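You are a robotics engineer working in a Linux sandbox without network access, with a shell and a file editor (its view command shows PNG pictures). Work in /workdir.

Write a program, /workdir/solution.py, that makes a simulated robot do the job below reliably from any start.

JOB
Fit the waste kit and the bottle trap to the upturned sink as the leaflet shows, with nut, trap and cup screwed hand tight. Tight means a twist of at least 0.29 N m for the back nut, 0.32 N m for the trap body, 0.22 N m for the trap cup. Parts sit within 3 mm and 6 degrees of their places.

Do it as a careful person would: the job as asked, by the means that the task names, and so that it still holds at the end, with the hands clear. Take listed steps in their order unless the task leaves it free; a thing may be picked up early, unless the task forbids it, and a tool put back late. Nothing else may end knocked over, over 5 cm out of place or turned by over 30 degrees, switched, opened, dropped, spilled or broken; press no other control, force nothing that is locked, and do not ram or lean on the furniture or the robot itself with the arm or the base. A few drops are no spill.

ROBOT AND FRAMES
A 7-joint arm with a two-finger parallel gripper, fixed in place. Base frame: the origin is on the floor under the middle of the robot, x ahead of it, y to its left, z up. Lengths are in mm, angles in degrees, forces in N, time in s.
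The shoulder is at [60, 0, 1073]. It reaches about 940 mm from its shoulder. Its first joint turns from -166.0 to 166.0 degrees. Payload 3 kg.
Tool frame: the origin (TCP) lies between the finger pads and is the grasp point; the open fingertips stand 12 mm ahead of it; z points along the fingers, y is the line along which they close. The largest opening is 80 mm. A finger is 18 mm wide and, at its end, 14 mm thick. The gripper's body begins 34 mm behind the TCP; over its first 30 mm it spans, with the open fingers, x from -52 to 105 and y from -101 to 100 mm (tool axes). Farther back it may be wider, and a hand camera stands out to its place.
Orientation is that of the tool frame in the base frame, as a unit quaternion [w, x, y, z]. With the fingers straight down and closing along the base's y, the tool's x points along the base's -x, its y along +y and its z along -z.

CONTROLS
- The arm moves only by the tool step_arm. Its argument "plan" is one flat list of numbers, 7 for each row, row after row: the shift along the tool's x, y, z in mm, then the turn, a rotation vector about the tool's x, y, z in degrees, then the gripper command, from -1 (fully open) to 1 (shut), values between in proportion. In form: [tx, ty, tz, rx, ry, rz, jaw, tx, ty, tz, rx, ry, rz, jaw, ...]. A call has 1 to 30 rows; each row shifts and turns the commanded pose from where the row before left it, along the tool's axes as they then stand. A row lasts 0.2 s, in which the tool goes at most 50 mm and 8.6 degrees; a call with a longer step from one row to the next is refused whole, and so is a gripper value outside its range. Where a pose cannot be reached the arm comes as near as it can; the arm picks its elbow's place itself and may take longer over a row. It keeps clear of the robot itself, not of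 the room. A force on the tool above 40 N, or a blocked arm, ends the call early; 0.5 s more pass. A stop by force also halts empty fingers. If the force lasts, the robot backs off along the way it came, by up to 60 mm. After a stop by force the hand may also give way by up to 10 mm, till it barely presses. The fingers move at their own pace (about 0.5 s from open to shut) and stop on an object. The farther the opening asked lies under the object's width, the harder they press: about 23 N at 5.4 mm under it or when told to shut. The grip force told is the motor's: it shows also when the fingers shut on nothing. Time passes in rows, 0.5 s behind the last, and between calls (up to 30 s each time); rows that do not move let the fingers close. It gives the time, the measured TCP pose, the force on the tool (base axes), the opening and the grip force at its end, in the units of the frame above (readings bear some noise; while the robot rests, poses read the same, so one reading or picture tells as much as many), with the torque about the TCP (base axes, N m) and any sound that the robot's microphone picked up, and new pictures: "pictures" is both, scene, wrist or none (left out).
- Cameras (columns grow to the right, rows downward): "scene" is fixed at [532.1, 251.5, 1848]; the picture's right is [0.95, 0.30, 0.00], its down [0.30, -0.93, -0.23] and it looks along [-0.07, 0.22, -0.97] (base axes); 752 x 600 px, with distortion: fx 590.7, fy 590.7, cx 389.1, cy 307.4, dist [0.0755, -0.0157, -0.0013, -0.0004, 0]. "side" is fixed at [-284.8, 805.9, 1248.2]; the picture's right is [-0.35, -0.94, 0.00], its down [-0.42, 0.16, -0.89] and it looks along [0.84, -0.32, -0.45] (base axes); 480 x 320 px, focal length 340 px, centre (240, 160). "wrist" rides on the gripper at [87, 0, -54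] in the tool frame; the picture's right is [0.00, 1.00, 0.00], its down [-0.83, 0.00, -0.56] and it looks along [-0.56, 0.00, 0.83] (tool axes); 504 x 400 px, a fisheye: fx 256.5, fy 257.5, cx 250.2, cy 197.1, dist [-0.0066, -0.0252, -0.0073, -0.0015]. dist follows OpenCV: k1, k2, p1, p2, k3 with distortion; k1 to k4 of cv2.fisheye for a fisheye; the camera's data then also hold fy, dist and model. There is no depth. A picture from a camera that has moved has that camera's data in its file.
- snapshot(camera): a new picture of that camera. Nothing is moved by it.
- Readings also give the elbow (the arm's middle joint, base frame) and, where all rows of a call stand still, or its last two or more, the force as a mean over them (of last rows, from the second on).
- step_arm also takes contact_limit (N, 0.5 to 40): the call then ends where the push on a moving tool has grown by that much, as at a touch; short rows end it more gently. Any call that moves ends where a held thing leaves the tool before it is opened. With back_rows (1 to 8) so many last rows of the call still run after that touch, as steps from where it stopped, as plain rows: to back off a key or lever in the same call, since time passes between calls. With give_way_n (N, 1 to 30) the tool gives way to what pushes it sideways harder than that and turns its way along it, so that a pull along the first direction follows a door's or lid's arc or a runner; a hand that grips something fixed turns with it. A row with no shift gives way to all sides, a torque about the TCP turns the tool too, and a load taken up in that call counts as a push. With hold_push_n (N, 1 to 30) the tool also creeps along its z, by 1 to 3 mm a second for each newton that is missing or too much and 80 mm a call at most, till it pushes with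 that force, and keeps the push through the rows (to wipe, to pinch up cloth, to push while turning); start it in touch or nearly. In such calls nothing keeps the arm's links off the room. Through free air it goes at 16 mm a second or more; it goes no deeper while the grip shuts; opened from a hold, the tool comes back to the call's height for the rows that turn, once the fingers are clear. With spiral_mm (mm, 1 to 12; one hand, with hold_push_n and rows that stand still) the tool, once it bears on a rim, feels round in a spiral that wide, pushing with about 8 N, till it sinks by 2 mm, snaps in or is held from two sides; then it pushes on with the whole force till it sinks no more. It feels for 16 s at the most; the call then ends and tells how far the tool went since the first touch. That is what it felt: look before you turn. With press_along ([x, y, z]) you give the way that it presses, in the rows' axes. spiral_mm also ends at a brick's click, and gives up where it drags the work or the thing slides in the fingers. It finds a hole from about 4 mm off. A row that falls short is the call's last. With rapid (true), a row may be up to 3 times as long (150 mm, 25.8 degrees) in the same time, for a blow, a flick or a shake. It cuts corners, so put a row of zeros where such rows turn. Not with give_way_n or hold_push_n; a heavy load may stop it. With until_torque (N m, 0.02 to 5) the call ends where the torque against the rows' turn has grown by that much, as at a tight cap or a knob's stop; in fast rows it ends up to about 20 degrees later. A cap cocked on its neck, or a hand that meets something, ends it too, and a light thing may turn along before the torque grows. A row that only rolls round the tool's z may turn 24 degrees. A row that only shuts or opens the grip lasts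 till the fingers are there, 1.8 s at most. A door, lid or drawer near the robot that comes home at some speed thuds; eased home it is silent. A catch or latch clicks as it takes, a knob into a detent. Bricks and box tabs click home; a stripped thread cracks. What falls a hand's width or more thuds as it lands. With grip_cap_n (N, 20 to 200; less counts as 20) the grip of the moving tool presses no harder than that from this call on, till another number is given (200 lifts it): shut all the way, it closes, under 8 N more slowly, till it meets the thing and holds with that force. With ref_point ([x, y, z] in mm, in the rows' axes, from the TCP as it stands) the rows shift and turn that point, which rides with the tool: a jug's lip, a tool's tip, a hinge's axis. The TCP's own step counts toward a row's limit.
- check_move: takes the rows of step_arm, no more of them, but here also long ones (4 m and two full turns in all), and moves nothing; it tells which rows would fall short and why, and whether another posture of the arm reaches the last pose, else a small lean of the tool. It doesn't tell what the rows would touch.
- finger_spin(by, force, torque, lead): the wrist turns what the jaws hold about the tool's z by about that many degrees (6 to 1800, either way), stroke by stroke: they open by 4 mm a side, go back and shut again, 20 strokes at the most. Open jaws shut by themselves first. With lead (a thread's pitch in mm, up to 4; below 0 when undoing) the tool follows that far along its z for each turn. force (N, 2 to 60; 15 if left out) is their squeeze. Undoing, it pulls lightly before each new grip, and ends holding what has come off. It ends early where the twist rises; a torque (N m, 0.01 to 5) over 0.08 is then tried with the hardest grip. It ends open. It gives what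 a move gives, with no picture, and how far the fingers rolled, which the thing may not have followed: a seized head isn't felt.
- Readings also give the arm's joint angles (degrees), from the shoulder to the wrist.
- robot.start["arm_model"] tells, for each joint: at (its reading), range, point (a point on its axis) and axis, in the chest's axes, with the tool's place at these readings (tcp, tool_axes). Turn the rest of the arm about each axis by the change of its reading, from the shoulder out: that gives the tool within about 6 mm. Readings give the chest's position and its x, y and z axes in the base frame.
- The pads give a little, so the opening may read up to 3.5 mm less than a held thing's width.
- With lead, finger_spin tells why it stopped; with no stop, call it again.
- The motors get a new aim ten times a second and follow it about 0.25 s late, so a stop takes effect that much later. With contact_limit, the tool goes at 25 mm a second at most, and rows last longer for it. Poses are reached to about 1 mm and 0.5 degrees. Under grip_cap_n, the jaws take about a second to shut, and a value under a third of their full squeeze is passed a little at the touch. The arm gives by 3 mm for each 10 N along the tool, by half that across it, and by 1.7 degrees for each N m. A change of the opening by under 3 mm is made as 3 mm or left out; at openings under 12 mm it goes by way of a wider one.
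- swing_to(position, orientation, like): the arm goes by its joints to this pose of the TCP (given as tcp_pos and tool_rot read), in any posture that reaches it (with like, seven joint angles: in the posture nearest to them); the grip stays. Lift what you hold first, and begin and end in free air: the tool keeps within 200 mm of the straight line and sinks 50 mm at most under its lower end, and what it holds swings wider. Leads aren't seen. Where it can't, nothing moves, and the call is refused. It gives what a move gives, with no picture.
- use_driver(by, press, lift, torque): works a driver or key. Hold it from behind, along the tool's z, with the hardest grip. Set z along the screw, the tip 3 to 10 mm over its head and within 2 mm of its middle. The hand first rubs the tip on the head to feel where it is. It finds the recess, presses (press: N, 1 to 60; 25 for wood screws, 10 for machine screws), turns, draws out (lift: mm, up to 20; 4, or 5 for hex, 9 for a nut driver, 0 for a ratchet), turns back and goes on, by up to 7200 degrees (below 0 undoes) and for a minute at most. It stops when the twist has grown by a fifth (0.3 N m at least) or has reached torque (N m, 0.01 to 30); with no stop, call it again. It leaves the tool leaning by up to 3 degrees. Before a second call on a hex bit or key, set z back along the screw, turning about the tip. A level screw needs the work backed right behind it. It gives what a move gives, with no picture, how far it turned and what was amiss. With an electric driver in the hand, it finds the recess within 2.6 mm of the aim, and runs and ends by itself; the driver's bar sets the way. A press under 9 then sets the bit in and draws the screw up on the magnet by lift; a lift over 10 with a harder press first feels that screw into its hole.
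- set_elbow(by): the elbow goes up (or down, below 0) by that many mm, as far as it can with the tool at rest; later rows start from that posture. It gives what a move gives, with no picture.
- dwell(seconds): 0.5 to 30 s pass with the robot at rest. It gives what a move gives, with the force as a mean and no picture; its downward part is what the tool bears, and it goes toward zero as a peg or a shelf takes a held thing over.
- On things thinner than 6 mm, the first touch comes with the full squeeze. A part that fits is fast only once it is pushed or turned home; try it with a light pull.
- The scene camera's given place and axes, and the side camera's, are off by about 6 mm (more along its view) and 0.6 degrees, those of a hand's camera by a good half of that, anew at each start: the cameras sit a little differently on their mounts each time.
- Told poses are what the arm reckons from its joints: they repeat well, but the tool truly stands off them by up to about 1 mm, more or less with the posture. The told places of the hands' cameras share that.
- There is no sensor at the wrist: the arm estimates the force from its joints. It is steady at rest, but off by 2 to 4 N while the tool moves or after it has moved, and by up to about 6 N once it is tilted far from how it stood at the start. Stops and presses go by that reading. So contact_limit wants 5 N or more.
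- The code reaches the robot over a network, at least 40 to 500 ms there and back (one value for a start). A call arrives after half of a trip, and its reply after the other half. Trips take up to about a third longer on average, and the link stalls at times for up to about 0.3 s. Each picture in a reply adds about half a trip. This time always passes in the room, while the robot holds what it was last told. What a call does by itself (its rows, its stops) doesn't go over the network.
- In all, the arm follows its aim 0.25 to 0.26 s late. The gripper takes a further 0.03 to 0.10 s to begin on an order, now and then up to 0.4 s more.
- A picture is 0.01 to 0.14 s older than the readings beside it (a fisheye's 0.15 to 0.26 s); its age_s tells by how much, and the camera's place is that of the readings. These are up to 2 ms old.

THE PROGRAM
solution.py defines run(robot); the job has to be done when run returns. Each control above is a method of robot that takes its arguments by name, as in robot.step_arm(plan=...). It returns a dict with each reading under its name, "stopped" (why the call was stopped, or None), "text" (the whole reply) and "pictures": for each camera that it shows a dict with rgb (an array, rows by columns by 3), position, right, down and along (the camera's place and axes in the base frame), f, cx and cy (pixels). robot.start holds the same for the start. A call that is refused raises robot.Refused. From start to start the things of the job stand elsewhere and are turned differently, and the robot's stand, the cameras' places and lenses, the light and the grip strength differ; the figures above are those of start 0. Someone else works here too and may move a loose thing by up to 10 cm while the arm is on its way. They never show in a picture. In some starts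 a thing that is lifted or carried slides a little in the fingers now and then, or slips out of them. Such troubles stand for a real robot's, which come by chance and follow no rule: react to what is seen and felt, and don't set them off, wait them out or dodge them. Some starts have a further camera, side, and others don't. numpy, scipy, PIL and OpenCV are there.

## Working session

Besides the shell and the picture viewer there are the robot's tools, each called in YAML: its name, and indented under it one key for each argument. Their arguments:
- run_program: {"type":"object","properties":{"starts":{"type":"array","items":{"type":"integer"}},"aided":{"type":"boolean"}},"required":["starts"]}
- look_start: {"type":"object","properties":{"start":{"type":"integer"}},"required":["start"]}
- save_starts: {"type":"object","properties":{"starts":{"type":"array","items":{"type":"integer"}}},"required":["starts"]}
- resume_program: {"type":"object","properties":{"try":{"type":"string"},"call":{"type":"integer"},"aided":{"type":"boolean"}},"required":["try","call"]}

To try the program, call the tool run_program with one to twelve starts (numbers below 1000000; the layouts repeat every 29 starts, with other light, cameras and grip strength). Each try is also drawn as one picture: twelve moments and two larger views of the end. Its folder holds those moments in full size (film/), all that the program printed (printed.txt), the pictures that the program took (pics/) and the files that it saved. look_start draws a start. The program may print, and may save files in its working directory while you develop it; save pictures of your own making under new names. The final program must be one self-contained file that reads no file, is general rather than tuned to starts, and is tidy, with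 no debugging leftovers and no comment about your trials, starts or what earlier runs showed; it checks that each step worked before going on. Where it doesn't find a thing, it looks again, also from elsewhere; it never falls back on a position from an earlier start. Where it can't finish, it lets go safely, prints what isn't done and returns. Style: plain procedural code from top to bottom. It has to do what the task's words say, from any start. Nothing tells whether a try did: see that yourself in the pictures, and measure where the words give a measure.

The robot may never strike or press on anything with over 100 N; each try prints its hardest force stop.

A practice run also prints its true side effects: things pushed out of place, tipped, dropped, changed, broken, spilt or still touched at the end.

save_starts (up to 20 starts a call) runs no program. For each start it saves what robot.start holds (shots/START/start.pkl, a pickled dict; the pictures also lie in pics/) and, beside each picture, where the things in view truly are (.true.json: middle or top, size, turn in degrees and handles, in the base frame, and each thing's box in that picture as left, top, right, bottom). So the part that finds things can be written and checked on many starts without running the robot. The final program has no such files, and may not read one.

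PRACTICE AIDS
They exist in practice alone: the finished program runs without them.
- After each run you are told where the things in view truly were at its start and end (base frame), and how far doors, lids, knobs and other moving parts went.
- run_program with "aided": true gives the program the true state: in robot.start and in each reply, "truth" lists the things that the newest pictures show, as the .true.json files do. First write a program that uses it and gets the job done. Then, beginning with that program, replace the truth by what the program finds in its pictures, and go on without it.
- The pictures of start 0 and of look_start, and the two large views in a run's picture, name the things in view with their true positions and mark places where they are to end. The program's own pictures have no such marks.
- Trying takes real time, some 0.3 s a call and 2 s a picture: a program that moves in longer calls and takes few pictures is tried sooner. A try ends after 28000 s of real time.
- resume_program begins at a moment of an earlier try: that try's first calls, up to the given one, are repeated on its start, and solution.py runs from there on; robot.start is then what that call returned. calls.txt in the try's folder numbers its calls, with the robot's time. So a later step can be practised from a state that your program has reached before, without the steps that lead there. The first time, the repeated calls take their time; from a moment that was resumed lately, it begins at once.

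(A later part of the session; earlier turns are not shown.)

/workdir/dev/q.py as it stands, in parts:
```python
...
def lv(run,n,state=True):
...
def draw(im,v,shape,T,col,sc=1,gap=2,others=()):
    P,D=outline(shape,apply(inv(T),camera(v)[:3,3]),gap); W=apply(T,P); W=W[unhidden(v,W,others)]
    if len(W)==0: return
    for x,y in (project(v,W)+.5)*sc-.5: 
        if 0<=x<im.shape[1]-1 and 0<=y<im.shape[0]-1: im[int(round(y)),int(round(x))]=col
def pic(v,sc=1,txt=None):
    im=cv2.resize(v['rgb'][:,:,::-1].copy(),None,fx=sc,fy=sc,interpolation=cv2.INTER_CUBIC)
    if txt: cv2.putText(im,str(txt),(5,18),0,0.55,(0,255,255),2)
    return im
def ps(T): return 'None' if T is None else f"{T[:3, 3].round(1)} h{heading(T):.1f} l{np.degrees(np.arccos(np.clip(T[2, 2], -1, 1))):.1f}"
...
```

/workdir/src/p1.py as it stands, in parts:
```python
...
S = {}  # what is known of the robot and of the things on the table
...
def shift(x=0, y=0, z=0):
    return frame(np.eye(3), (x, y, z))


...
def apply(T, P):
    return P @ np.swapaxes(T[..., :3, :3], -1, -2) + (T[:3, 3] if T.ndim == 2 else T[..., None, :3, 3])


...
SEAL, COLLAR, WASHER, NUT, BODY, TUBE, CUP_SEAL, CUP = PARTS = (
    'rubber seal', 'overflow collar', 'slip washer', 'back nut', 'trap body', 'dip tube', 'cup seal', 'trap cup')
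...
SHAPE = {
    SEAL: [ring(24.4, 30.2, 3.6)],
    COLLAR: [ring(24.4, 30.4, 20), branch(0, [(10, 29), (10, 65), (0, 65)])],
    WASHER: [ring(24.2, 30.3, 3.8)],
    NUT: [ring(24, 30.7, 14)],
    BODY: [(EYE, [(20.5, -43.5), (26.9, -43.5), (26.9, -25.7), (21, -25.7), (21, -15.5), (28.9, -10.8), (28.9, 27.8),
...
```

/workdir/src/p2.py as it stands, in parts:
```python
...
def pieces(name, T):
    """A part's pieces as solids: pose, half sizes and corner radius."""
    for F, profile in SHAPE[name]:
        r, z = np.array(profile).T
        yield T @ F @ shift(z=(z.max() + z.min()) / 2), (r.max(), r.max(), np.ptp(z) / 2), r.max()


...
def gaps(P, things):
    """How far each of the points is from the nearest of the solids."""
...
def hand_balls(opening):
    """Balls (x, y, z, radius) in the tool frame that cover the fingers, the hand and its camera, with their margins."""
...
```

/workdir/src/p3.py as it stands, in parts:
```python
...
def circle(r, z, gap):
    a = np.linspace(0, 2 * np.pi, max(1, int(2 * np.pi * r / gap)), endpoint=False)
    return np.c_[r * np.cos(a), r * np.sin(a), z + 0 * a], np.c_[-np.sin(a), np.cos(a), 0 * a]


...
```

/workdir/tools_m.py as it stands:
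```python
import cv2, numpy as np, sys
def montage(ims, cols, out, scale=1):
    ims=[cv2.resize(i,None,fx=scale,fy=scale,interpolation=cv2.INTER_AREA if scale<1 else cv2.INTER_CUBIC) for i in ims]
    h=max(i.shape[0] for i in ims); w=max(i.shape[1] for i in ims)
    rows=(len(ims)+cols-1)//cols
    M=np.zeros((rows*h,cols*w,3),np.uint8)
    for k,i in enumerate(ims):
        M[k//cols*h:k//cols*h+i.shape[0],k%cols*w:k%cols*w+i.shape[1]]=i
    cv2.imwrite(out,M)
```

```bash
cd /workdir && cat src/p3.py && cat > tmp/a1.py <<'E'
exec(open('/workdir/dev/q.py').read())
ims=[]
for n in (1,8,9,10,11,36,37):
    v=lv('052_start249',n)
    im=pic(v,1,n)
    ims.append(cv2.resize(im,(628,500)))
v=lv('052_start249',38)
T=S['at'][COLLAR]; print(ps(T), ps(S['leaflet']), (inv(S['leaflet'])@T)[:3,3], (inv(S['board'])@T)[:3,3])
v=lv('052_start249',37,False)
im=pic(v,1,'fit'); draw(im,v,SHAPE[COLLAR],T,(0,0,255)); ims.append(cv2.resize(im,(628,500)))
cv2.imwrite('/workdir/tmp/a1.png',np.vstack([np.hstack(ims[:3]),np.hstack(ims[3:6]),np.hstack(ims[6:]+[ims[0]*0])]))
E
python tmp/a1.py
```

```text
# ---------------------------------------------------------------- cameras

def view_of(picture, hand=None):
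    """A picture with its camera's told pose; a wrist picture also keeps the tool's pose and the opening."""
    img = cv2.GaussianBlur(picture['rgb'].astype(np.float32), (0, 0), 0.7)
    told = frame(np.array([picture['right'], picture['down'], picture['along']], float).T, picture['position'])
    return dict(picture, img=img, log=np.log(img + 12), told=told, hand=hand, name='wrist' if hand else 'scene')


def camera(v):
    return v['told'] @ nudge(S['off'][v['name']])


def project(v, P, C=None):
    """The pixels on which the points P fall, with the camera at C or where it is known to be."""
    C = camera(v) if C is None else C
    X = (P - C[:3, 3]) @ C[:3, :3]
    k = v.get('dist', [0] * 5)
    if v.get('model') == 'fisheye':
        r = np.hypot(X[..., 0], X[..., 1]) + 1e-9
        a = np.minimum(np.arctan2(r, X[..., 2]), 1.35)
        s = a * np.polyval([k[3], k[2], k[1], k[0], 1], a * a) / r
        x, y = X[..., 0] * s, X[..., 1] * s
    else:
        x, y = (np.clip(X[..., i] / np.maximum(X[..., 2], 1), -1.2, 1.2) for i in (0, 1))
        r2 = x * x + y * y
        s = np.polyval([k[4], k[1], k[0], 1], r2)
        x, y = x * s + 2 * k[2] * x * y + k[3] * (r2 + 2 * x * x), y * s + k[2] * (r2 + 2 * y * y) + 2 * k[3] * x * y
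    return np.stack([v['f'] * x + v['cx'], v.get('fy', v['f']) * y + v['cy']], -1)


def sample(img, uv):
    uv = uv.astype(np.float32)
    return cv2.remap(img, uv[..., 0], uv[..., 1], cv2.INTER_LINEAR, borderMode=cv2.BORDER_REPLICATE)


def through(P, eye, low, high):
    """Which of the lines from the points P to the eye pass through the box."""
    with np.errstate(all='ignore'):
        a, b = (low - P) / (eye - P), (high - P) / (eye - P)
    near, far = np.minimum(a, b).max(-1), np.maximum(a, b).min(-1)
    return (near < far) & (far > 0) & (near < 1)


def in_sight(v, W):
    """Which of the points W are in the picture, and neither behind the hand nor behind the sink's bowl."""
    uv, eye = project(v, W), camera(v)[:3, 3]
    ok = ((uv > 4) & (uv < np.array(v['img'].shape[1::-1]) - 5)).all(-1)
    boxes = [(S['sink'], (-140, -78, -96), (140, 78, -6))] if 'sink' in S else []
    if v['hand']:
        tool, half = v['hand'][0], v['hand'][1] / 2
        ok &= norm(uv - [v['cx'], v['cy']], axis=-1) < 240
        boxes += [(tool, (-35, -102, -100), (22, 102, -33))]
        for side in (tool, tool @ turn('z', 180)):
            boxes += [(side, (-11, half - 1.5, -14), (11, half + 17, 14)),
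                      (side, (-13, half + 2, -36), (13, half + 30, -8))]
    for T, low, high in boxes:
        ok &= ~through(apply(inv(T), W), apply(inv(T), eye), np.array(low), np.array(high))
    return ok


# ---------------------------------------------------------------- outlines

NEAR, FAR = (8, 6, 4, 3, 2, 1.5), (12, 9, 6, 4, 3, 2, 1.5)  # how far (pixels) a fit looks for edges, round by round


def hidden(shape, P, eye):
    """Which of the points P the shape hides from the eye (all in the shape's frame)."""
    out = np.zeros(len(P), bool)
    for F, profile in shape:
        if F is None:
            continue
        A, D = apply(inv(F), P), unit(eye - P) @ F[:3, :3]
        (x, y, z), (dx, dy, dz) = A.T[..., None], D.T[..., None]
        (r0, z0), (r1, z1) = np.array(profile[:-1], float).T, np.array(profile[1:], float).T
        with np.errstate(all='ignore'):
            t = (z0 - z) / dz
            r = np.hypot(x + t * dx, y + t * dy)
            hit = (z0 == z1) & (t > 0.8) & ((r - r0) * (r - r1) < 0)
            k = (r1 - r0) / (z1 - z0)
            r = r0 + k * (z - z0) - 0.05
            a, b = dx * dx + dy * dy - (k * dz) ** 2, x * dx + y * dy - r * k * dz
            root = np.sqrt(b * b - a * (x * x + y * y - r * r))
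            for t in ((root - b) / a, (-root - b) / a):
                hit |= (t > 0.8) & ((z + t * dz - z0) * (z + t * dz - z1) < 0)
        out |= hit.any(1)
    return out


def circle(r, z, gap):
    a = np.linspace(0, 2 * np.pi, max(1, int(2 * np.pi * r / gap)), endpoint=False)
    return np.c_[r * np.cos(a), r * np.sin(a), z + 0 * a], np.c_[-np.sin(a), np.cos(a), 0 * a]


def line(ends, gap):
    a, b = np.array(ends, float)
    n = int(norm(b - a) / gap + 0.5)
    return a + (np.arange(n)[:, None] + 0.5) / max(n, 1) * (b - a), np.tile(unit(b - a), (n, 1))


def outline(shape, eye, gap):
    """Points on the shape's edges that are seen from the eye, with their directions (all in the shape's frame)."""
    out = []
    for F, profile in shape:
        if F is None:
            out.append(line(profile, gap))
            continue
        x, y, height = apply(inv(F), eye)
        edges = [circle(r, z, gap) for r, z in dict.fromkeys(profile) if r > 0]
        for (r0, z0), (r1, z1) in zip(profile[:-1], profile[1:]):
            c = (r0 + (r1 - r0) / (z1 - z0) * (height - z0)) / (np.hypot(x, y) + 1e-9) if z1 > z0 else 2
            if abs(c) < 1:
                for a in np.arctan2(y, x) + np.array([1, -1]) * np.arccos(c):
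                    edges.append(line([(r * np.cos(a), r * np.sin(a), z) for r, z in ((r0, z0), (r1, z1))], gap))
        out += [(apply(F, P), D @ F[:3, :3].T) for P, D in edges]
    P, D = (np.vstack(x) for x in zip(*out))
    keep = ~hidden(shape, P, eye)
    return P[keep], D[keep]


def skin(shape, eye, gap):
    """Points on the shape's outer faces that are seen from the eye (all in the shape's frame)."""
    faces = [(F, a, b) for F, profile in shape for a, b in zip(profile[:-1], profile[1:]) if b[1] >= a[1]]
    P = np.vstack([apply(F, circle(r, z, gap)[0]) for F, a, b in faces
                   for r, z, _ in line([(*a, 0), (*b, 0)], min(gap, 0.01 + norm(np.subtract(b, a))))[0]])
    return P[~hidden(shape, P, eye)]


def unhidden(v, W, others):
    """Which of the points W the picture shows, with the other shapes at their poses."""
    ok, eye = in_sight(v, W), camera(v)[:3, 3]
    for shape, T in others:
        ok &= ~hidden(shape, apply(inv(T), W), apply(inv(T), eye))
    return ok


def edges_near(v, W, D, reach):
    """For points W with directions D: the pixel of the best edge across each, the way across, and its strength."""
    uv = project(v, W)
    along = unit(project(v, W + 0.5 * D) - uv)
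    across = along[:, ::-1] * [1, -1]
    s = np.arange(-reach - 1.0, reach + 1.01, 0.5)
    path = uv[:, None] + s[None, :, None] * across[:, None]
    colours = sum(sample(v['img'], path + k * along[:, None]) for k in (-1.2, 0, 1.2)) / 3
    gain = np.maximum(1, 6 - colours[:, 1:-1].max(2) / 7)  # black on black shows only faint edges
    slope = gain * norm(colours[:, 2:] - colours[:, :-2], axis=2)
    s, a, b, c = s[2:-2], slope[:, :-2], slope[:, 1:-1], slope[:, 2:]
    merit = np.sqrt(b) * (b >= a) * (b > c) * np.exp(-(s / reach) ** 2)
    i, j = np.arange(len(W)), merit.argmax(1)
    a, b, c, found = a[i, j], b[i, j], c[i, j], merit[i, j] > 0
    at = s[j] + 0.25 * (a - c) / np.minimum(a - 2 * b + c, -1e-6)
    return uv + np.where(found, at, 0)[:, None] * across, across, b * found


def fit(shape, T, views, slack, reaches=NEAR, others=(), mount=None, gap=3):
    """Draws the shape's outline onto the edges in the pictures. Gives the share of the outline found, and its pose.

    slack tells how far the pose may be off; with mount, the camera's own pose is corrected too, within that slack.
    """
    sigma = np.r_[slack, mount or []]
    total = np.r_[np.zeros(6), S['off'][views[0]['name']] if mount else []]
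    for reach in reaches:
        rows = []
        for v in views:
            C = camera(v)
            P, D = outline(shape, apply(inv(T), C[:3, 3]), gap)
            ok = unhidden(v, apply(T, P), others)
            if ok.sum() < 8:
                continue
            W, D = apply(T, P[ok]), D[ok] @ T[:3, :3].T
            goal, across, strength = edges_near(v, W, D, reach)
            uv = project(v, W, C)
            pull = ((project(v, W + 0.01 * np.eye(3)[:, None], C) - uv) * across).sum(2).T / 0.01
            J = [pull, np.radians(np.cross(W - T[:3, 3], pull))]
            if mount:
                J += [-pull @ C[:3, :3], -np.radians(np.cross(W - C[:3, 3], pull)) @ C[:3, :3]]
            rows.append(np.c_[np.hstack(J), ((goal - uv) * across).sum(1), strength])
        if not rows:
            return 0, T
        rows = np.vstack(rows)
        J, miss, strength = rows[:, :-2], rows[:, -2], rows[:, -1]
        d = np.zeros(len(sigma))
        for _ in range(6):
            w = 0.5 * np.clip((strength - 4) / 20, 0, 1) / (1 + ((miss - J @ d) / (0.35 * reach)) ** 2) ** 2
            d = np.linalg.solve(J.T @ (J * w[:, None]) + np.diag(sigma ** -2.0), J.T @ (w * miss) - total / sigma ** 2)
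        total += d
        T = shifted(T, d[:6])
        if mount:
            S['off'][views[0]['name']] = total[6:].copy()
        share = np.mean((strength > 6) & (np.abs(miss - J @ d) < 1))
    return share, T


def best(fits):
    return max(fits, key=lambda f: f[0])


# ---------------------------------------------------------------- colours and search

def tints(v):
    """Each pixel's red over green, green over blue and brightness, as logarithms, taken against the board's wood."""
    if 'tints' not in v:
        W = apply(S['board'], np.mgrid[-430:431:8, -150:151:8, :1].reshape(3, -1).T)
        W = W[in_sight(v, W) & (np.abs(apply(inv(S['sink']), W)[:, :2]) > (195, 122)).any(1)]
        tint = v['log'] @ np.float32([[1, 0, 0], [-1, 1, 1], [0, -1, 0]])
        weights = norm(W - camera(v)[:3, 3], axis=1) ** -2.0
        if len(W) > 20 and not S['held']:
            wood = sample(tint, project(v, W)[None])[0]
            S['wood', v['name']] = np.quantile(wood, 0.5, axis=0, weights=weights, method='inverted_cdf')
        v['tints'] = tint - S['wood', v['name']]
    return v['tints']


def likeness(v, name):
    """How well each pixel has the part's colour, from 0 to 1."""
    if name not in v:
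        low, high = np.float32(COLOUR[name]).T
        under = (low - tints(v)) / np.float32([0.06, 0.06, 0.35 if v['hand'] else 0.15])  # the hand casts shadows
        over = (tints(v) - high) / np.float32([0.06, 0.06, 0.15])
        v[name] = np.exp(-(np.maximum(np.maximum(under, over), 0) ** 2).sum(2))
    return v[name]


def layer(v, W, pitch, name):
    """The picture as it falls on the level grid W: how sharply edges run in eight directions, and the likeness."""
    uv = project(v, W)
    blur = 0.4 * norm(uv[len(uv) // 2, uv.shape[1] // 2] - uv[len(uv) // 2 - 1, uv.shape[1] // 2])
    flat = sample(cv2.GaussianBlur(v['log'], (0, 0), max(blur, 0.1)), uv)
    gx, gy = (cv2.Sobel(flat, -1, *d) / 4 for d in ((0, 1), (1, 0)))
    c, s = (gx * gx - gy * gy).sum(2), (2 * gx * gy).sum(2)
    m = np.hypot(c, s) + 1e-9
    out = [cv2.dilate(np.maximum(c * np.cos(a) + s * np.sin(a), 0) ** 2 / m / (m + 0.05), np.ones((3, 3)))
           for a in np.float32(np.arange(8) * np.pi / 4)]
    out.append(sample(likeness(v, name), uv) if name else 0 * m)
    return np.float32(out) * in_sight(v, W)


def search(shape, poses, v, area, half, pitch, name=None, gap=6, count=4):
    """Slides the shape, in each of the poses, over the level area. Gives the best places with their scores.

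    The poses stand about the area's origin, and half gives the area's half sizes.
    """
    eye = apply(inv(area), camera(v)[:3, 3])
    size = 2 * np.ceil(np.array(half) / pitch).astype(int) + 1
    rim = int((norm(outline(shape, np.array([1e3, 1e3, 1e3]), 20)[0], axis=1).max() + 30) / pitch)
    corner = -pitch * (size // 2 + rim)
    grid = np.moveaxis(np.indices(size + 2 * rim), 0, 2) * pitch + corner
    xs, ys = (np.linspace(0, n, int(n * pitch / (0.4 * eye[2])) + 2).astype(int) for n in size)
    tiles = [(*a, *b) for a in zip(xs[:-1], xs[1:]) for b in zip(ys[:-1], ys[1:])]  # each is seen from about one side
    layers, found = {}, []
    for i0, i1, j0, j1 in tiles:
        cell = np.array([i0 + i1, j0 + j1]) // 2
        for pose in poses:
            T = shift(*(cell - size // 2) * pitch) @ pose
            P, D = outline(shape, apply(inv(T), eye), gap)
            n = len(P)
            P = apply(T, np.vstack([P, skin(shape, apply(inv(T), eye), 2 * gap)]) if name else P)
            ray, z = (P - eye) / (P - eye)[:, 2:], np.round(P[:, 2] / (5 * pitch)) * 5 * pitch
            D = D @ T[:3, :3].T
            D = D - D[:, 2:] * ray[:n]
            directions = np.round(np.arctan2(D[:, 1], D[:, 0]) * 8 / np.pi).astype(int)
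            kinds = np.r_[(directions + 4) % 8, np.full(len(P) - n, 8)]
            cells = np.round(((P + (z - P[:, 2])[:, None] * ray)[:, :2] - corner) / pitch).astype(int) - cell
            sums = np.zeros((2, i1 - i0, j1 - j0), np.float32)
            for (i, j), height, kind in zip(np.clip(cells, 0, 2 * rim), z, kinds):
                if height not in layers:
                    level = apply(area, np.dstack([grid, np.full(grid.shape[:2], height)]))
                    layers[height] = layer(v, level, pitch, name)
                sums[kind // 8] += layers[height][kind, i + i0:i + i1, j + j0:j + j1]
            score = sums[0] / n * (sums[1] / max(1, len(P) - n) if name else 1)
            for _ in range(2):
                i, j = np.unravel_index(score.argmax(), score.shape)
                found.append((score[i, j], area @ shift(*(np.array([i0 + i, j0 + j]) - size // 2) * pitch) @ pose))
                score[max(0, i - 10):i + 11, max(0, j - 10):j + 11] = 0
    kept = []
    for score, T in sorted(found, key=lambda f: -f[0]):
        if len(kept) < count and all((apart(T, U) > (15, 25)).any() for _, U in kept):
            kept.append((score, T))
    return kept
[808.6 463.2 771.4] h159.3 l62.4 [699.5 529.1 740. ] h-30.2 l61.2 [126.65  29.17  18.46] [202.71 269.86  19.39]
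```

View /workdir/tmp/a1.png

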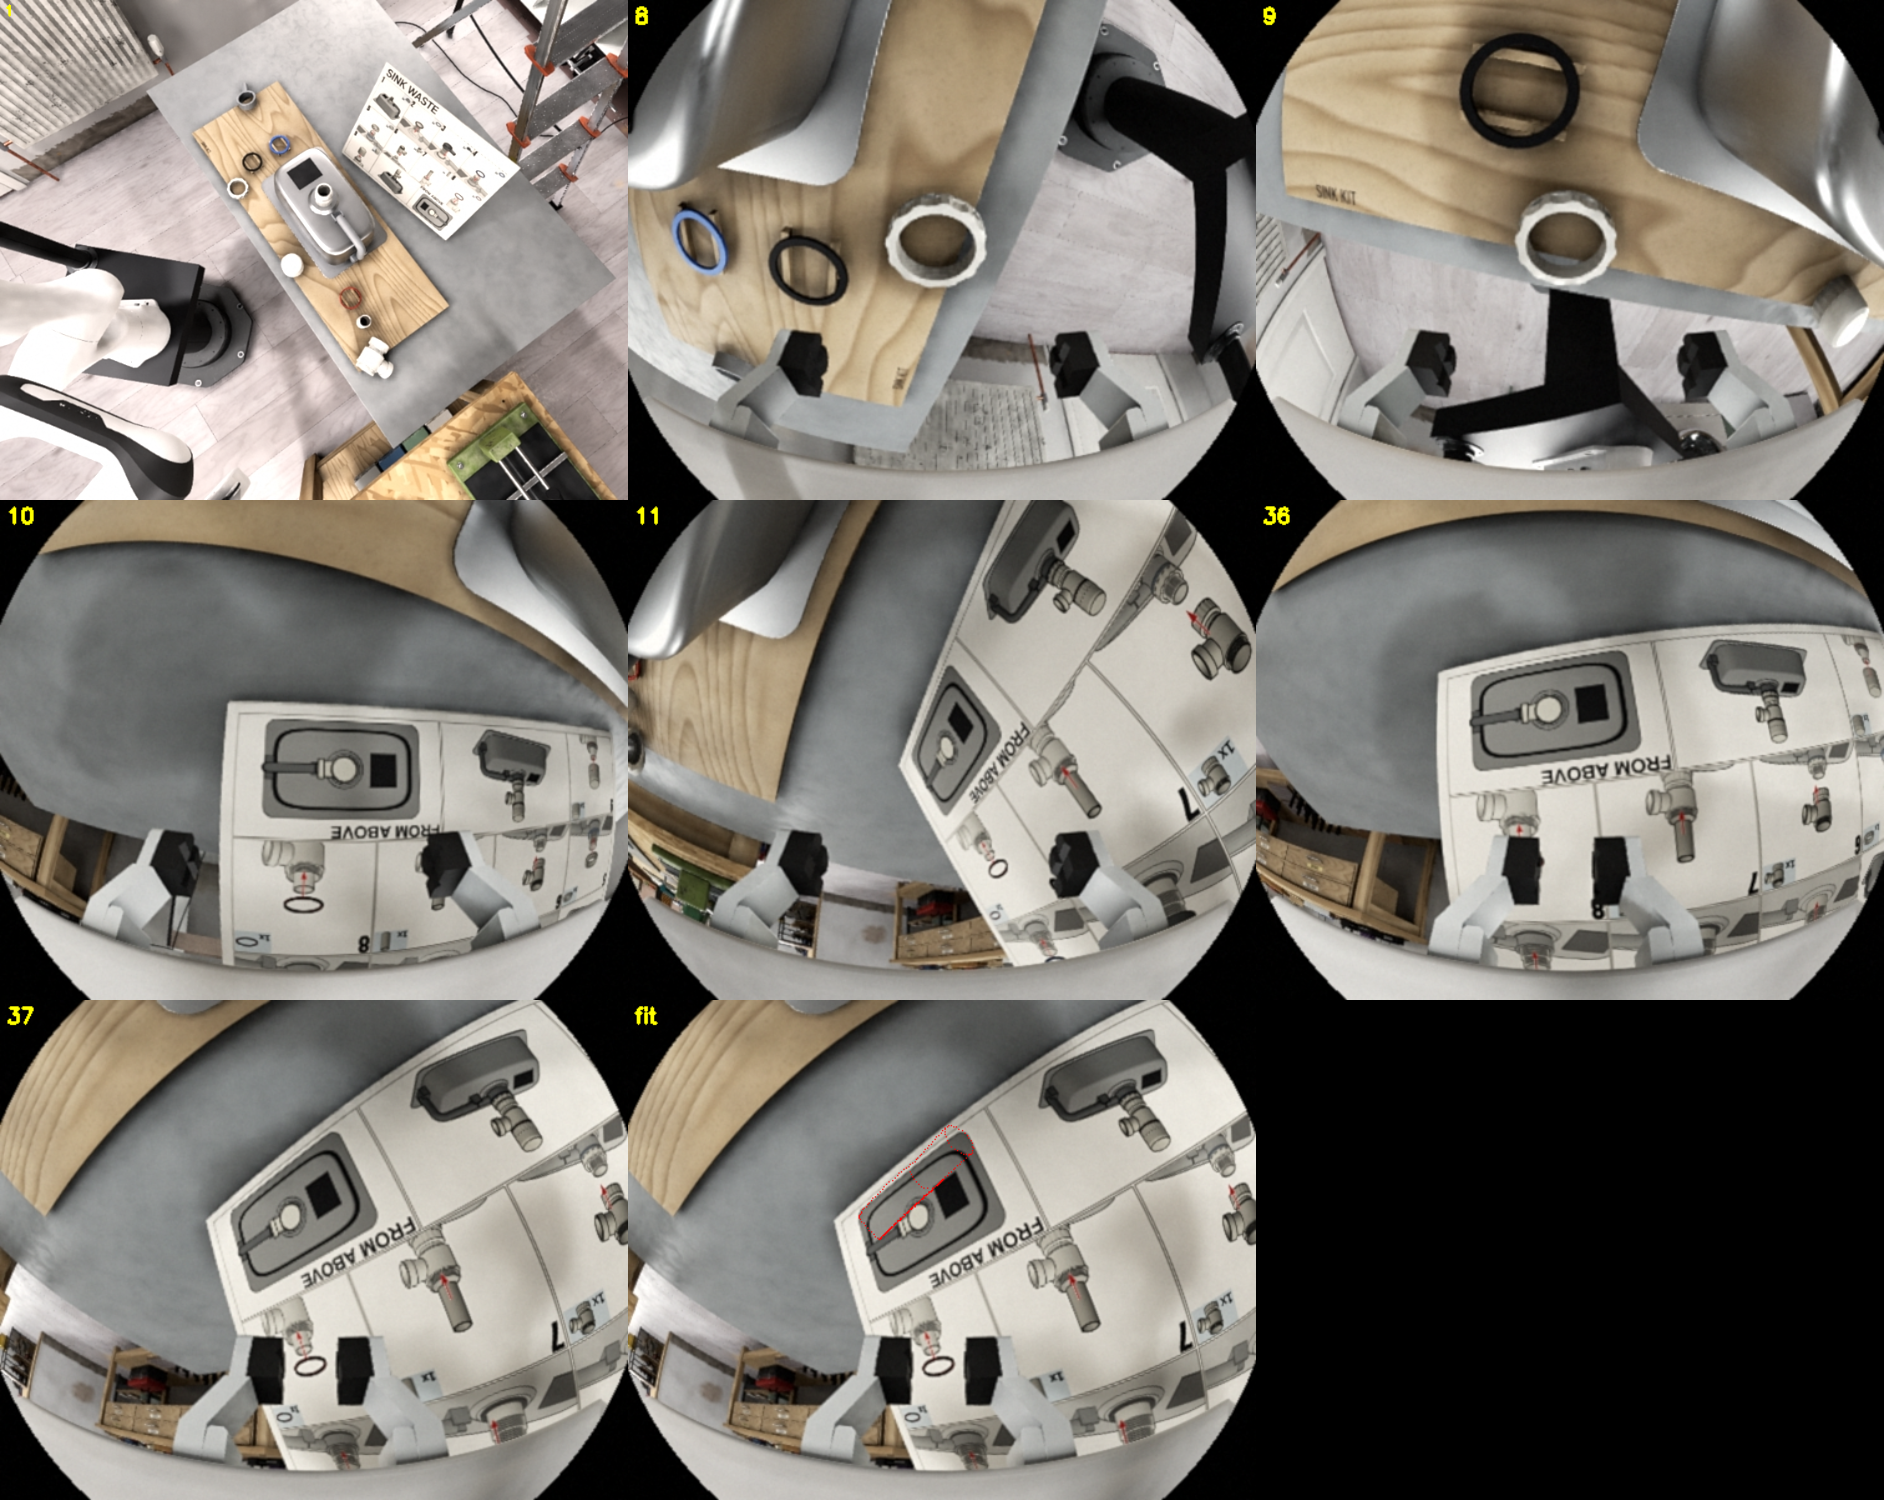

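```bash
cd /workdir && grep -n -B14 -A14 "STOP" runs/052_start240/log.txt | cut -c1-230 | head -80; grep -n "force stop\|hardest" runs/052_start240/printed.txt
```

```text
117-  1025 c306    check_grip s0.88 w32.2 [-1.2  0.  36.8] h-149.7 l179.1 err [ 0.9 -0.2 -1.3] y169.0 t180 v82
118-  1035 c309   check_grip s0.94 w32.2 [-0.8  0.1 36.5] h-149.7 l179.7 err [ 0.1  0.8 -0.8] y-71.0 t179 v83
119-  1035 c309   find_stack s0.75 [528.6 403.7 851.9] h-45.1 l0.0 TRUE [531.0, 401.0, 835.0] y-45.0 t0 v83
120-  1038 c311   check_grip s0.94 w32.2 [-0.8  0.5 36.1] h-149.7 l179.7 err [-0.7  0.  -0.2] y-71.0 t180 v84
121-  1044 c314   creep left 0.0 part [  0.1  -0.5 130.4] h120.1 l0.1 v84
122-  1047 c315   press (20,) {} part [ -0.4   0.5 118.8] h120.1 l0.4 F[-4.0, 2.7, 18.1] w32.4 [] v84
123-  1049 c316   let_go [  0.3  -0.1 155.3] F[-0.8, 4.2, -0.7] v84
124-  1051 c317      short [ 40.  14.   1. 106.  -0.  60. -64.] [ 528.4  403.1 1032. ] h-74.7 l179.7 -> [ 528.8  403.4 1042. ] h-74.7 l179.5
125-  1052 c318   rise [  0.3   0.4 189.4] v84
126-  1069 c325    find_stack s0.79 [528.6 403.2 852. ] h-45.0 l0.0 TRUE [531.0, 401.0, 835.0] y-45.0 t0 v87
127-  1069 c325   inspect dip tube q0.7 [  0.2  -0.2 122.9] h-0.0 l0.3 TRUE [529.0, 403.0, 975.0] y-71.0 t180 v87
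128-  1069 c325  install === dip tube DONE cpu 129 v87
129-  1069 c325   plan cup seal tilt15 lean15 m17 room2.1 z12 v87
130-  1098 c333    creep left 0.0  v88
131:  1100 c334      STOP stopped in row 1: the force on the tool passed its limit at 58 N (the  [677.6 144.1 775.8] F [-0.4, 2.6, 2.6]
132-  1100 c334   !! take cup seal: RuntimeError the fingers have not met the cup seal q 0.7 w 0.0 v88
133-  1105 c337   recover  v88
134-  1123 c343    find_stack s0.81 [528.4 403.  851.9] h-45.0 l0.0 TRUE [531.0, 401.0, 835.0] y-45.0 t0 v91
135-  1123 c343   inspect cup seal q0.7 None TRUE [648.0, 146.0, 761.0] y-26.0 t12 v91
136-  1135 c347   locate cup seal q0.61 [648.  147.8 761.5] h-44.9 l0.0 err [-0.   1.8  0.5] y-26.0 t12 v93
137-  1146 c352   locate trap cup q0.72 [741.3  36.3 777.4] h-44.9 l0.0 err [-0.7  0.3  0.4] y114.0 t0 v95
138-  1146 c352   plan cup seal tilt15 lean15 m18 room1.2 z9 v95
139-  1163 c358    creep left 0.0  v96
140-  1167 c361    check_grip s0.87 w3.6 [  0.5 -28.    9.9] h120.0 l177.7 err [ 0.2 -0.2  1. ] y-32.0 t16 v97
141-  1185 c365   check_grip s0.84 w3.2 [  0.5 -28.    9.9] h120.0 l177.7 err [-0.3 -1.1  2.3] y-177.0 t1 v98
142-  1185 c365   find_stack s0.71 [528.3 404.  851.9] h-44.4 l0.0 TRUE [531.0, 401.0, 835.0] y-45.0 t0 v98
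143-  1187 c367   check_grip s0.66 w3.2 [  0.5 -28.    9.9] h120.0 l177.7 err [ 0.3 -0.6  2.3] y-176.0 t1 v99
144-  1193 c372   let_go [-14.9 -24.3 175.1] F[0.5, 2.0, -2.5] v99
145-  1195 c373   rise [-15.  -24.7 189.5] v99
```

```bash
cd /workdir && grep -n -B6 -A10 "in the way\|short" runs/052_start246/log.txt | cut -c1-230 | head -90; echo; grep -n -B6 -A10 "in the way" runs/049_start217/log.txt | cut -c1-230 | head -40
```

```text
64-   534 c178   rise [ 1.8 -1.  97.7] v49
65-   547 c184    find_stack s0.76 [459.8 473.5 851.9] h-45.3 l0.0 TRUE [462.0, 471.0, 835.0] y-45.0 t0 v52
66-   547 c184   inspect back nut q0.58 [ 0.2 -0.4 42.2] h-0.0 l1.4 TRUE [460.0, 473.0, 894.0] y-14.0 t0 v52
67-   547 c184  install === back nut DONE cpu 50 v52
68-   547 c184   plan trap body tilt68 lean33 m43 room3.4 z46 -> [400.   0.] up lean67 v52
69-   565 c190    creep left 6.3  v53
70:   565 c190   !! take trap body: RuntimeError something is in the way to the trap body q 0.58 w 64.4 v53
71-   569 c192   recover  v53
72-   586 c198    find_stack s0.82 [459.7 473.3 851.9] h-45.0 l0.0 TRUE [462.0, 471.0, 835.0] y-45.0 t0 v56
73-   586 c198   inspect trap body q0.58 None TRUE [777.0, 160.0, 775.0] y159.0 t78 v56
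74-   600 c203   locate trap body q0.72 [791.9 154.6 775.1] h158.4 l79.0 err [ 0.7  0.2 -0.7] y159.0 t78 v58
75-   614 c207   locate dip tube q0.94 [824.8 259.6 789.5] h-45.1 l0.0 err [-0.2 -0.4  0.5] y-111.0 t0 v60
76-   627 c212   locate cup seal q0.83 [579.2 225.9 762.8] h-45.1 l0.0 err [-0.8 -0.1  0.8] y-45.0 t0 v62
77-   637 c216   locate trap cup q0.73 [609.1  88.3 777.3] h-45.1 l0.0 err [0.1 0.3 0.3] y-61.0 t0 v64
78-   637 c216   plan trap body tilt68 lean34 m40 room1.5 z48 -> [400.   0.] up lean67 v64
79-   654 c222    creep left 0.0  v65
80:   657 c224      short [ 33.  56. -19.  80. -27.  36. -14.] [802.  199.4 813.5] h-123.2 l146.1 -> [803.4 201.5 819.8] h-123.0 l146.8
81:   657 c224   !! take trap body: RuntimeError the arm fell short q 0.73 w 51.8 v65
82-   666 c230     creep left 6.2 part [460.4  10.8 -76.5] h-156.3 l78.6 v65
83-   668 c232     let_go [434.8  50.4 -55.9] F[-0.8, -1.1, 1.9] v65
84-   669 c233    put_down [790.9 212.6 841. ] h-122.6 l146.4 v65
85-   669 c233   recover  v65
86-   690 c240    find_stack s0.84 [459.6 473.2 852. ] h-45.4 l0.0 TRUE [462.0, 471.0, 835.0] y-45.0 t0 v68
87-   690 c240   inspect trap body q0.73 None TRUE [791.0, 152.0, 771.0] y147.0 t86 v68
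88-   703 c244   locate trap body q0.72 [804.4 144.2 769.4] h147.1 l87.1 err [ 0.6  0.5 -0.2] y147.0 t86 v70
89-   721 c249   locate dip tube q0.94 [827.6 258.9 789.5] h-45.1 l0.0 err [-0.4 -0.1  0.5] y-109.0 t0 v72
90-   732 c253   locate cup seal q0.82 [579.4 225.6 762.5] h-45.1 l0.0 err [-0.6 -0.4  0.5] y-45.0 t0 v74
91-   742 c257   locate trap cup q0.71 [608.9  88.2 777.5] h-45.1 l0.0 err [-0.1  0.2  0.5] y-61.0 t0 v76
--
142-  1126 c378   check_grip s0.83 w32.0 [-0.3 -0.2 35.2] h-149.6 l179.7 err [ 0.4  0.8 -0.4] y10.0 t0 v104
143-  1126 c378   find_stack s0.73 [459.6 474.5 852. ] h-45.5 l0.0 TRUE [462.0, 472.0, 835.0] y-45.0 t0 v104
144-  1129 c380   check_grip s0.85 w32.0 [ 0.3 -0.1 35.6] h-149.6 l178.8 err [ 0.6 -0.4 -0.1] y10.0 t0 v105
145-  1136 c385   creep left 0.0 part [  0.9  -0.2 129.9] h119.7 l0.2 v105
146-  1139 c386   press (20,) {} part [  0.5   0.3 122.7] h119.7 l0.3 F[-3.8, -3.8, 19.9] w32.0 [] v105
147-  1141 c387   let_go [  0.7   0.5 158. ] F[-0.2, 0.4, 0.9] v105
148:  1142 c388      short [ 31.  15.  20. 106.  -6.  60. -51.] [ 459.7  472.9 1031.9] h-75.5 l179.5 -> [ 460.5  474.4 1042. ] h-75.5 l179.5
149-  1143 c389   rise [  1.    0.9 190.1] v105
150-  1162 c398    find_stack s0.75 [459.8 473.9 852. ] h-45.4 l0.0 TRUE [462.0, 472.0, 835.0] y-45.0 t0 v108
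151-  1162 c398   inspect dip tube q0.57 [  1.2  -0.  122.9] h0.0 l1.0 TRUE [461.0, 474.0, 974.0] y5.0 t0 v108
152-  1162 c398  install === dip tube DONE cpu 128 v108
153-  1162 c398   plan cup seal tilt0 lean0 m45 room5.0 z7 v108
154-  1181 c404    creep left 0.0  v109
155-  1184 c407    check_grip s0.75 w3.2 [-0.1 28.5  7.5] h-90.0 l179.8 err [0.5 0.  0.7] y-46.0 t0 v110
156-  1192 c409   check_grip s0.77 w3.2 [-0.1 28.5  7.5] h-90.0 l179.8 err [ 0.4  0.  -0. ] y14.0 t0 v111
157-  1192 c409   find_stack s0.74 [460.1 474.9 852. ] h-45.5 l0.0 TRUE [462.0, 472.0, 835.0] y-45.0 t0 v111
158-  1194 c411   check_grip s0.75 w3.2 [-0.1 28.5  7.5] h-90.0 l179.8 err [-0.2  0.1  0.7] y14.0 t0 v112

63-   556 c172   mend back nut v49
64-   575 c180    find_stack s0.79 [457.9 473.9 852. ] h-45.2 l0.0 TRUE [460.0, 471.0, 835.0] y-45.0 t0 v52
65-   575 c180   inspect back nut q0.67 [ 0.3 -0.1 41.6] h0.0 l0.1 TRUE [458.0, 473.0, 894.0] y-3.0 t0 v52
66-   575 c180  install === back nut DONE cpu 50 v52
67-   575 c180   plan trap body tilt68 lean33 m42 room1.4 z46 -> [400.   0.] up lean68 v52
68-   598 c188    creep left 9.4  v53
69:   598 c188   !! take trap body: RuntimeError something is in the way to the trap body q 0.67 w 64.6 v53
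70-   602 c190   recover  v53
71-   624 c197    find_stack s0.85 [457.9 473.8 852. ] h-45.3 l0.0 TRUE [460.0, 471.0, 835.0] y-45.0 t0 v56
72-   624 c197   inspect trap body q0.67 None TRUE [777.0, 160.0, 775.0] y159.0 t78 v56
73-   637 c201   locate trap body q0.75 [791.8 154.9 775.2] h158.1 l78.2 err [ 0.6  0.6 -0.6] y159.0 t78 v58
74-   656 c206   locate dip tube q0.92 [826.4 260.3 789.3] h-45.1 l0.0 err [0.4 0.3 0.3] y-112.0 t0 v60
75-   670 c211   locate cup seal q0.83 [580.2 226.7 761.7] h-45.1 l0.0 err [ 0.2  0.7 -0.3] y-45.0 t0 v62
76-   681 c216   locate trap cup q0.79 [609.1  88.8 777.1] h-45.1 l0.0 err [0.1 0.8 0.1] y-61.0 t0 v64
77-   681 c216   plan trap body tilt68 lean33 m41 room3.4 z48 -> [400.   0.] up lean68 v64
78-   700 c222    creep left 4.9  v65
79-   705 c226    check_grip s0.64 w51.7 [40.5  0.5 31.4] h78.2 l112.4 err [1.6 1.4 0.2] y158.0 t78 v66
```

```bash
cd /workdir && cat > tmp/a1.py <<'E'
exec(open('/workdir/dev/q.py').read())
ims=[]
for run,n in (('052_start240',88),('052_start240',92),('052_start240',93),('052_start246',53),('052_start246',57),('052_start246',58)):
    v=lv(run,n)
    im=pic(v,1.25,f'{run[-3:]} {n}')
    ims.append(im)
    if n in (88,53): print({k:ps(T) for k,T in S['at'].items()}, ps(S['tool']), S['reply'])
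cv2.imwrite('/workdir/tmp/a1.png',np.vstack([np.hstack(ims[:3]),np.hstack(ims[3:6])]))
E
python tmp/a1.py; grep -n "cup seal" runs/052_start240/log.txt | cut -c1-200 | head; sed -n 188,192p runs/052_start246/calls.txt | cut -c1-400
```

```text
{'rubber seal': '[530.7 402.8 859.9] h-45.0 l0.5', 'overflow collar': '[530.9 402.5 872.9] h-44.7 l1.2', 'slip washer': '[530.2 402.7 884.6] h-44.9 l0.8', 'back nut': '[529.4 403.5 893.7] h-45.1 l0.8', 'dip tube': '[528.6 403.  974.9] h-45.0 l0.3', 'cup seal': '[650.1 155.5 761.7] h-44.9 l0.0', 'trap cup': '[741.2  36.1 777.4] h-44.9 l0.0', 'trap body': '[528.7 403.4 947.1] h-42.2 l0.3'} [674.9 134.3 818.1] h75.2 l164.8 {'joint angles': [27.8, 35.4, -17.5, 111.1, 43.2, 35.1, 82.8]}
{'rubber seal': '[460.5 473.7 860.3] h-45.4 l1.8', 'overflow collar': '[459.5 474.3 873.3] h-44.9 l1.6', 'slip washer': '[460.3 473.3 884.5] h-45.2 l1.6', 'back nut': '[459.7 473.1 894.1] h-45.3 l1.4', 'trap body': '[791.4 155.2 776.1] h159.1 l76.6', 'dip tube': '[822.  260.1 789. ] h-45.1 l0.0', 'cup seal': '[579.8 226.  761.5] h-45.1 l0.0', 'trap cup': '[609.   88.4 777.2] h-45.1 l0.0'} [785.1 213.7 827.9] h-122.3 l147.4 {'joint angles': [42.4, 53.7, -28.2, 86.8, -15.2, 31.1, -19.7]}
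8:   143 c44    locate cup seal q0.74 [650.1 155.5 761.7] h-44.9 l0.0 err [ 0.1 -0.5 -0.3] y-45.0 t0 v19
129:  1069 c325   plan cup seal tilt15 lean15 m17 room2.1 z12 v87
132:  1100 c334   !! take cup seal: RuntimeError the fingers have not met the cup seal q 0.7 w 0.0 v88
135:  1123 c343   inspect cup seal q0.7 None TRUE [648.0, 146.0, 761.0] y-26.0 t12 v91
136:  1135 c347   locate cup seal q0.61 [648.  147.8 761.5] h-44.9 l0.0 err [-0.   1.8  0.5] y-26.0 t12 v93
138:  1146 c352   plan cup seal tilt15 lean15 m18 room1.2 z9 v95
147:  1213 c380   inspect cup seal q0.72 [  0.1   0.4 128.1] h0.0 l0.8 TRUE [529.0, 404.0, 980.0] y-176.0 t0 v102
148:  1213 c380  install === cup seal DONE cpu 135 v102
164:  1378 c419  END ['rubber seal', 'overflow collar', 'slip washer', 'back nut', 'trap body', 'dip tube', 'cup seal', 'trap cup']
188 563.6 s step_arm
189 564.9 s step_arm
190 567.1 s dwell
191 568.6 s step_arm
192 574.7 s step_arm
```

View /workdir/tmp/a1.png

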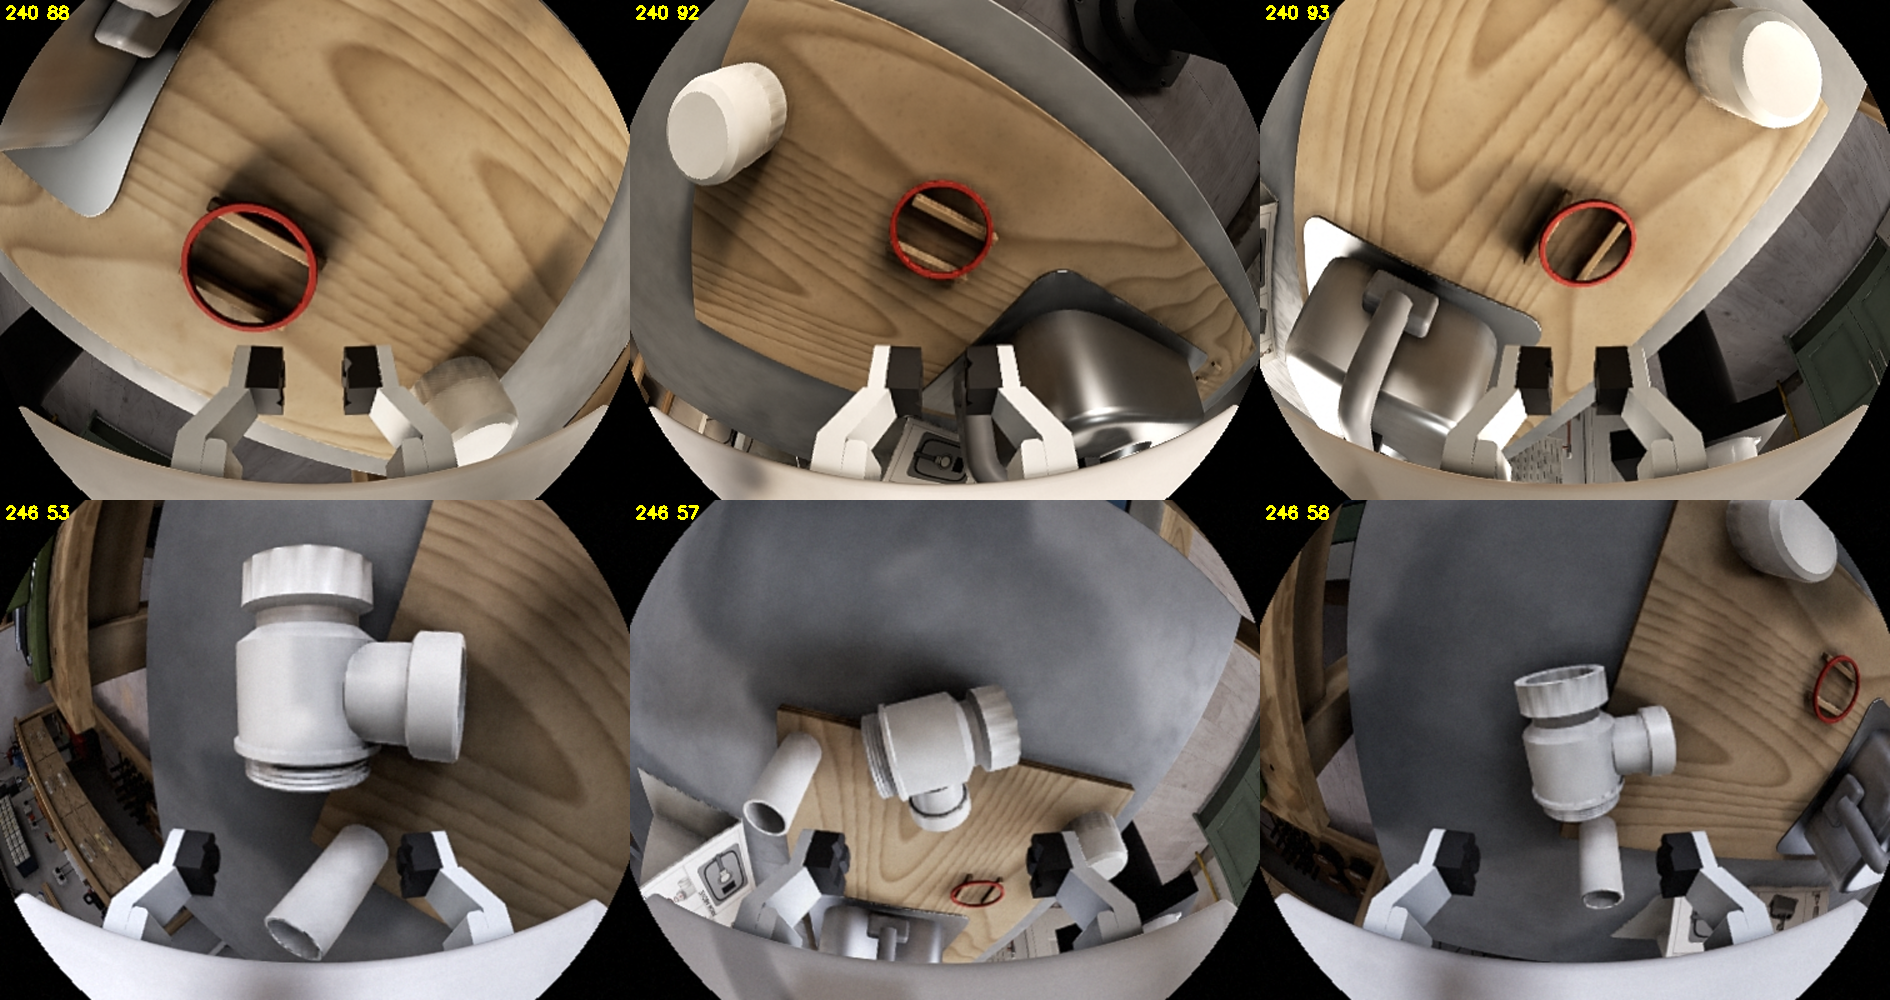

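```bash
cd /workdir && cat > tmp/a2.py <<'E'
exec(open('/workdir/dev/q.py').read())
for run,n,back in (('052_start246',53,6.3),('049_start217',53,9.4),('049_start217',65,4.9),('052_start246',65,0)):
    v=lv(run,n)
    goal=S['tool']@shift(z=45-back)
    T=S['at'][TUBE]
    P=apply(inv(goal)@T,circle(16.4,37.5,8)[0])
    print(run,n,'tube top rim in tool frame'); i=np.argsort(-P[:,0])[:5]; print(P[i].round(1))
    b=hand_balls(64); g=gaps(apply(goal,b[:,:3]),list(pieces(TUBE,T)))-b[:,3]; k=np.argsort(g)[:3]; print(b[k],g[k])
    g=gaps(apply(goal,b[:,:3]),S['fixtures'])-b[:,3]; k=np.argsort(g)[:2]; print(b[k],g[k])
E
python tmp/a2.py
```

```text
052_start246 53 tube top rim in tool frame
[[-42.9  -3.8 -39.6]
 [-43.2 -11.  -35.1]
 [-46.8   2.4 -43.9]
 [-47.7 -17.3 -31.6]
 [-54.    5.8 -46.9]]
[[-50. -25. -45.   6.]
 [-50.  25. -45.   6.]
 [-24.   0. -34.   5.]] [ 9.14 10.06 14.26]
[[-9. 46. 12.  0.]
 [ 0. 46. 12.  0.]] [7.95 8.82]
049_start217 53 tube top rim in tool frame
[[-41.1  -3.1 -39.7]
 [-41.5 -10.2 -35.2]
 [-44.9   3.  -44.1]
 [-46.1 -16.6 -31.8]
 [-52.    6.5 -47.3]]
[[-50.  25. -45.   6.]
 [-50. -25. -45.   6.]
 [-24.   0. -34.   5.]] [ 8.74  9.12 12.51]
[[-9. 46. 12.  0.]
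 [ 0. 46. 12.  0.]] [ 9.42 10.48]
049_start217 65 tube top rim in tool frame
[[-42.8  -6.  -39.7]
 [-43.2 -13.1 -35.1]
 [-46.5   0.2 -44.2]
 [-47.9 -19.4 -31.8]
 [-53.6   3.6 -47.4]]
[[-50. -25. -45.   6.]
 [-50.  25. -45.   6.]
 [-24.   0. -34.   5.]] [ 7.77 11.47 14.65]
[[-9. 46. 12.  0.]
 [ 0. 46. 12.  0.]] [7.92 9.03]
052_start246 65 tube top rim in tool frame
[[-40.7  -6.4 -46.8]
 [-41.1 -13.6 -42.3]
 [-44.4  -0.3 -51.3]
 [-45.8 -19.9 -39.1]
 [-51.5   3.1 -54.7]]
[[-50. -25. -45.   6.]
 [-50.  25. -45.   6.]
 [-24.   0. -34.   5.]] [ 1.07  7.93 13.21]
[[-9. 46. 12.  0.]
 [ 0. 46. 12.  0.]] [2.49 3.75]
```

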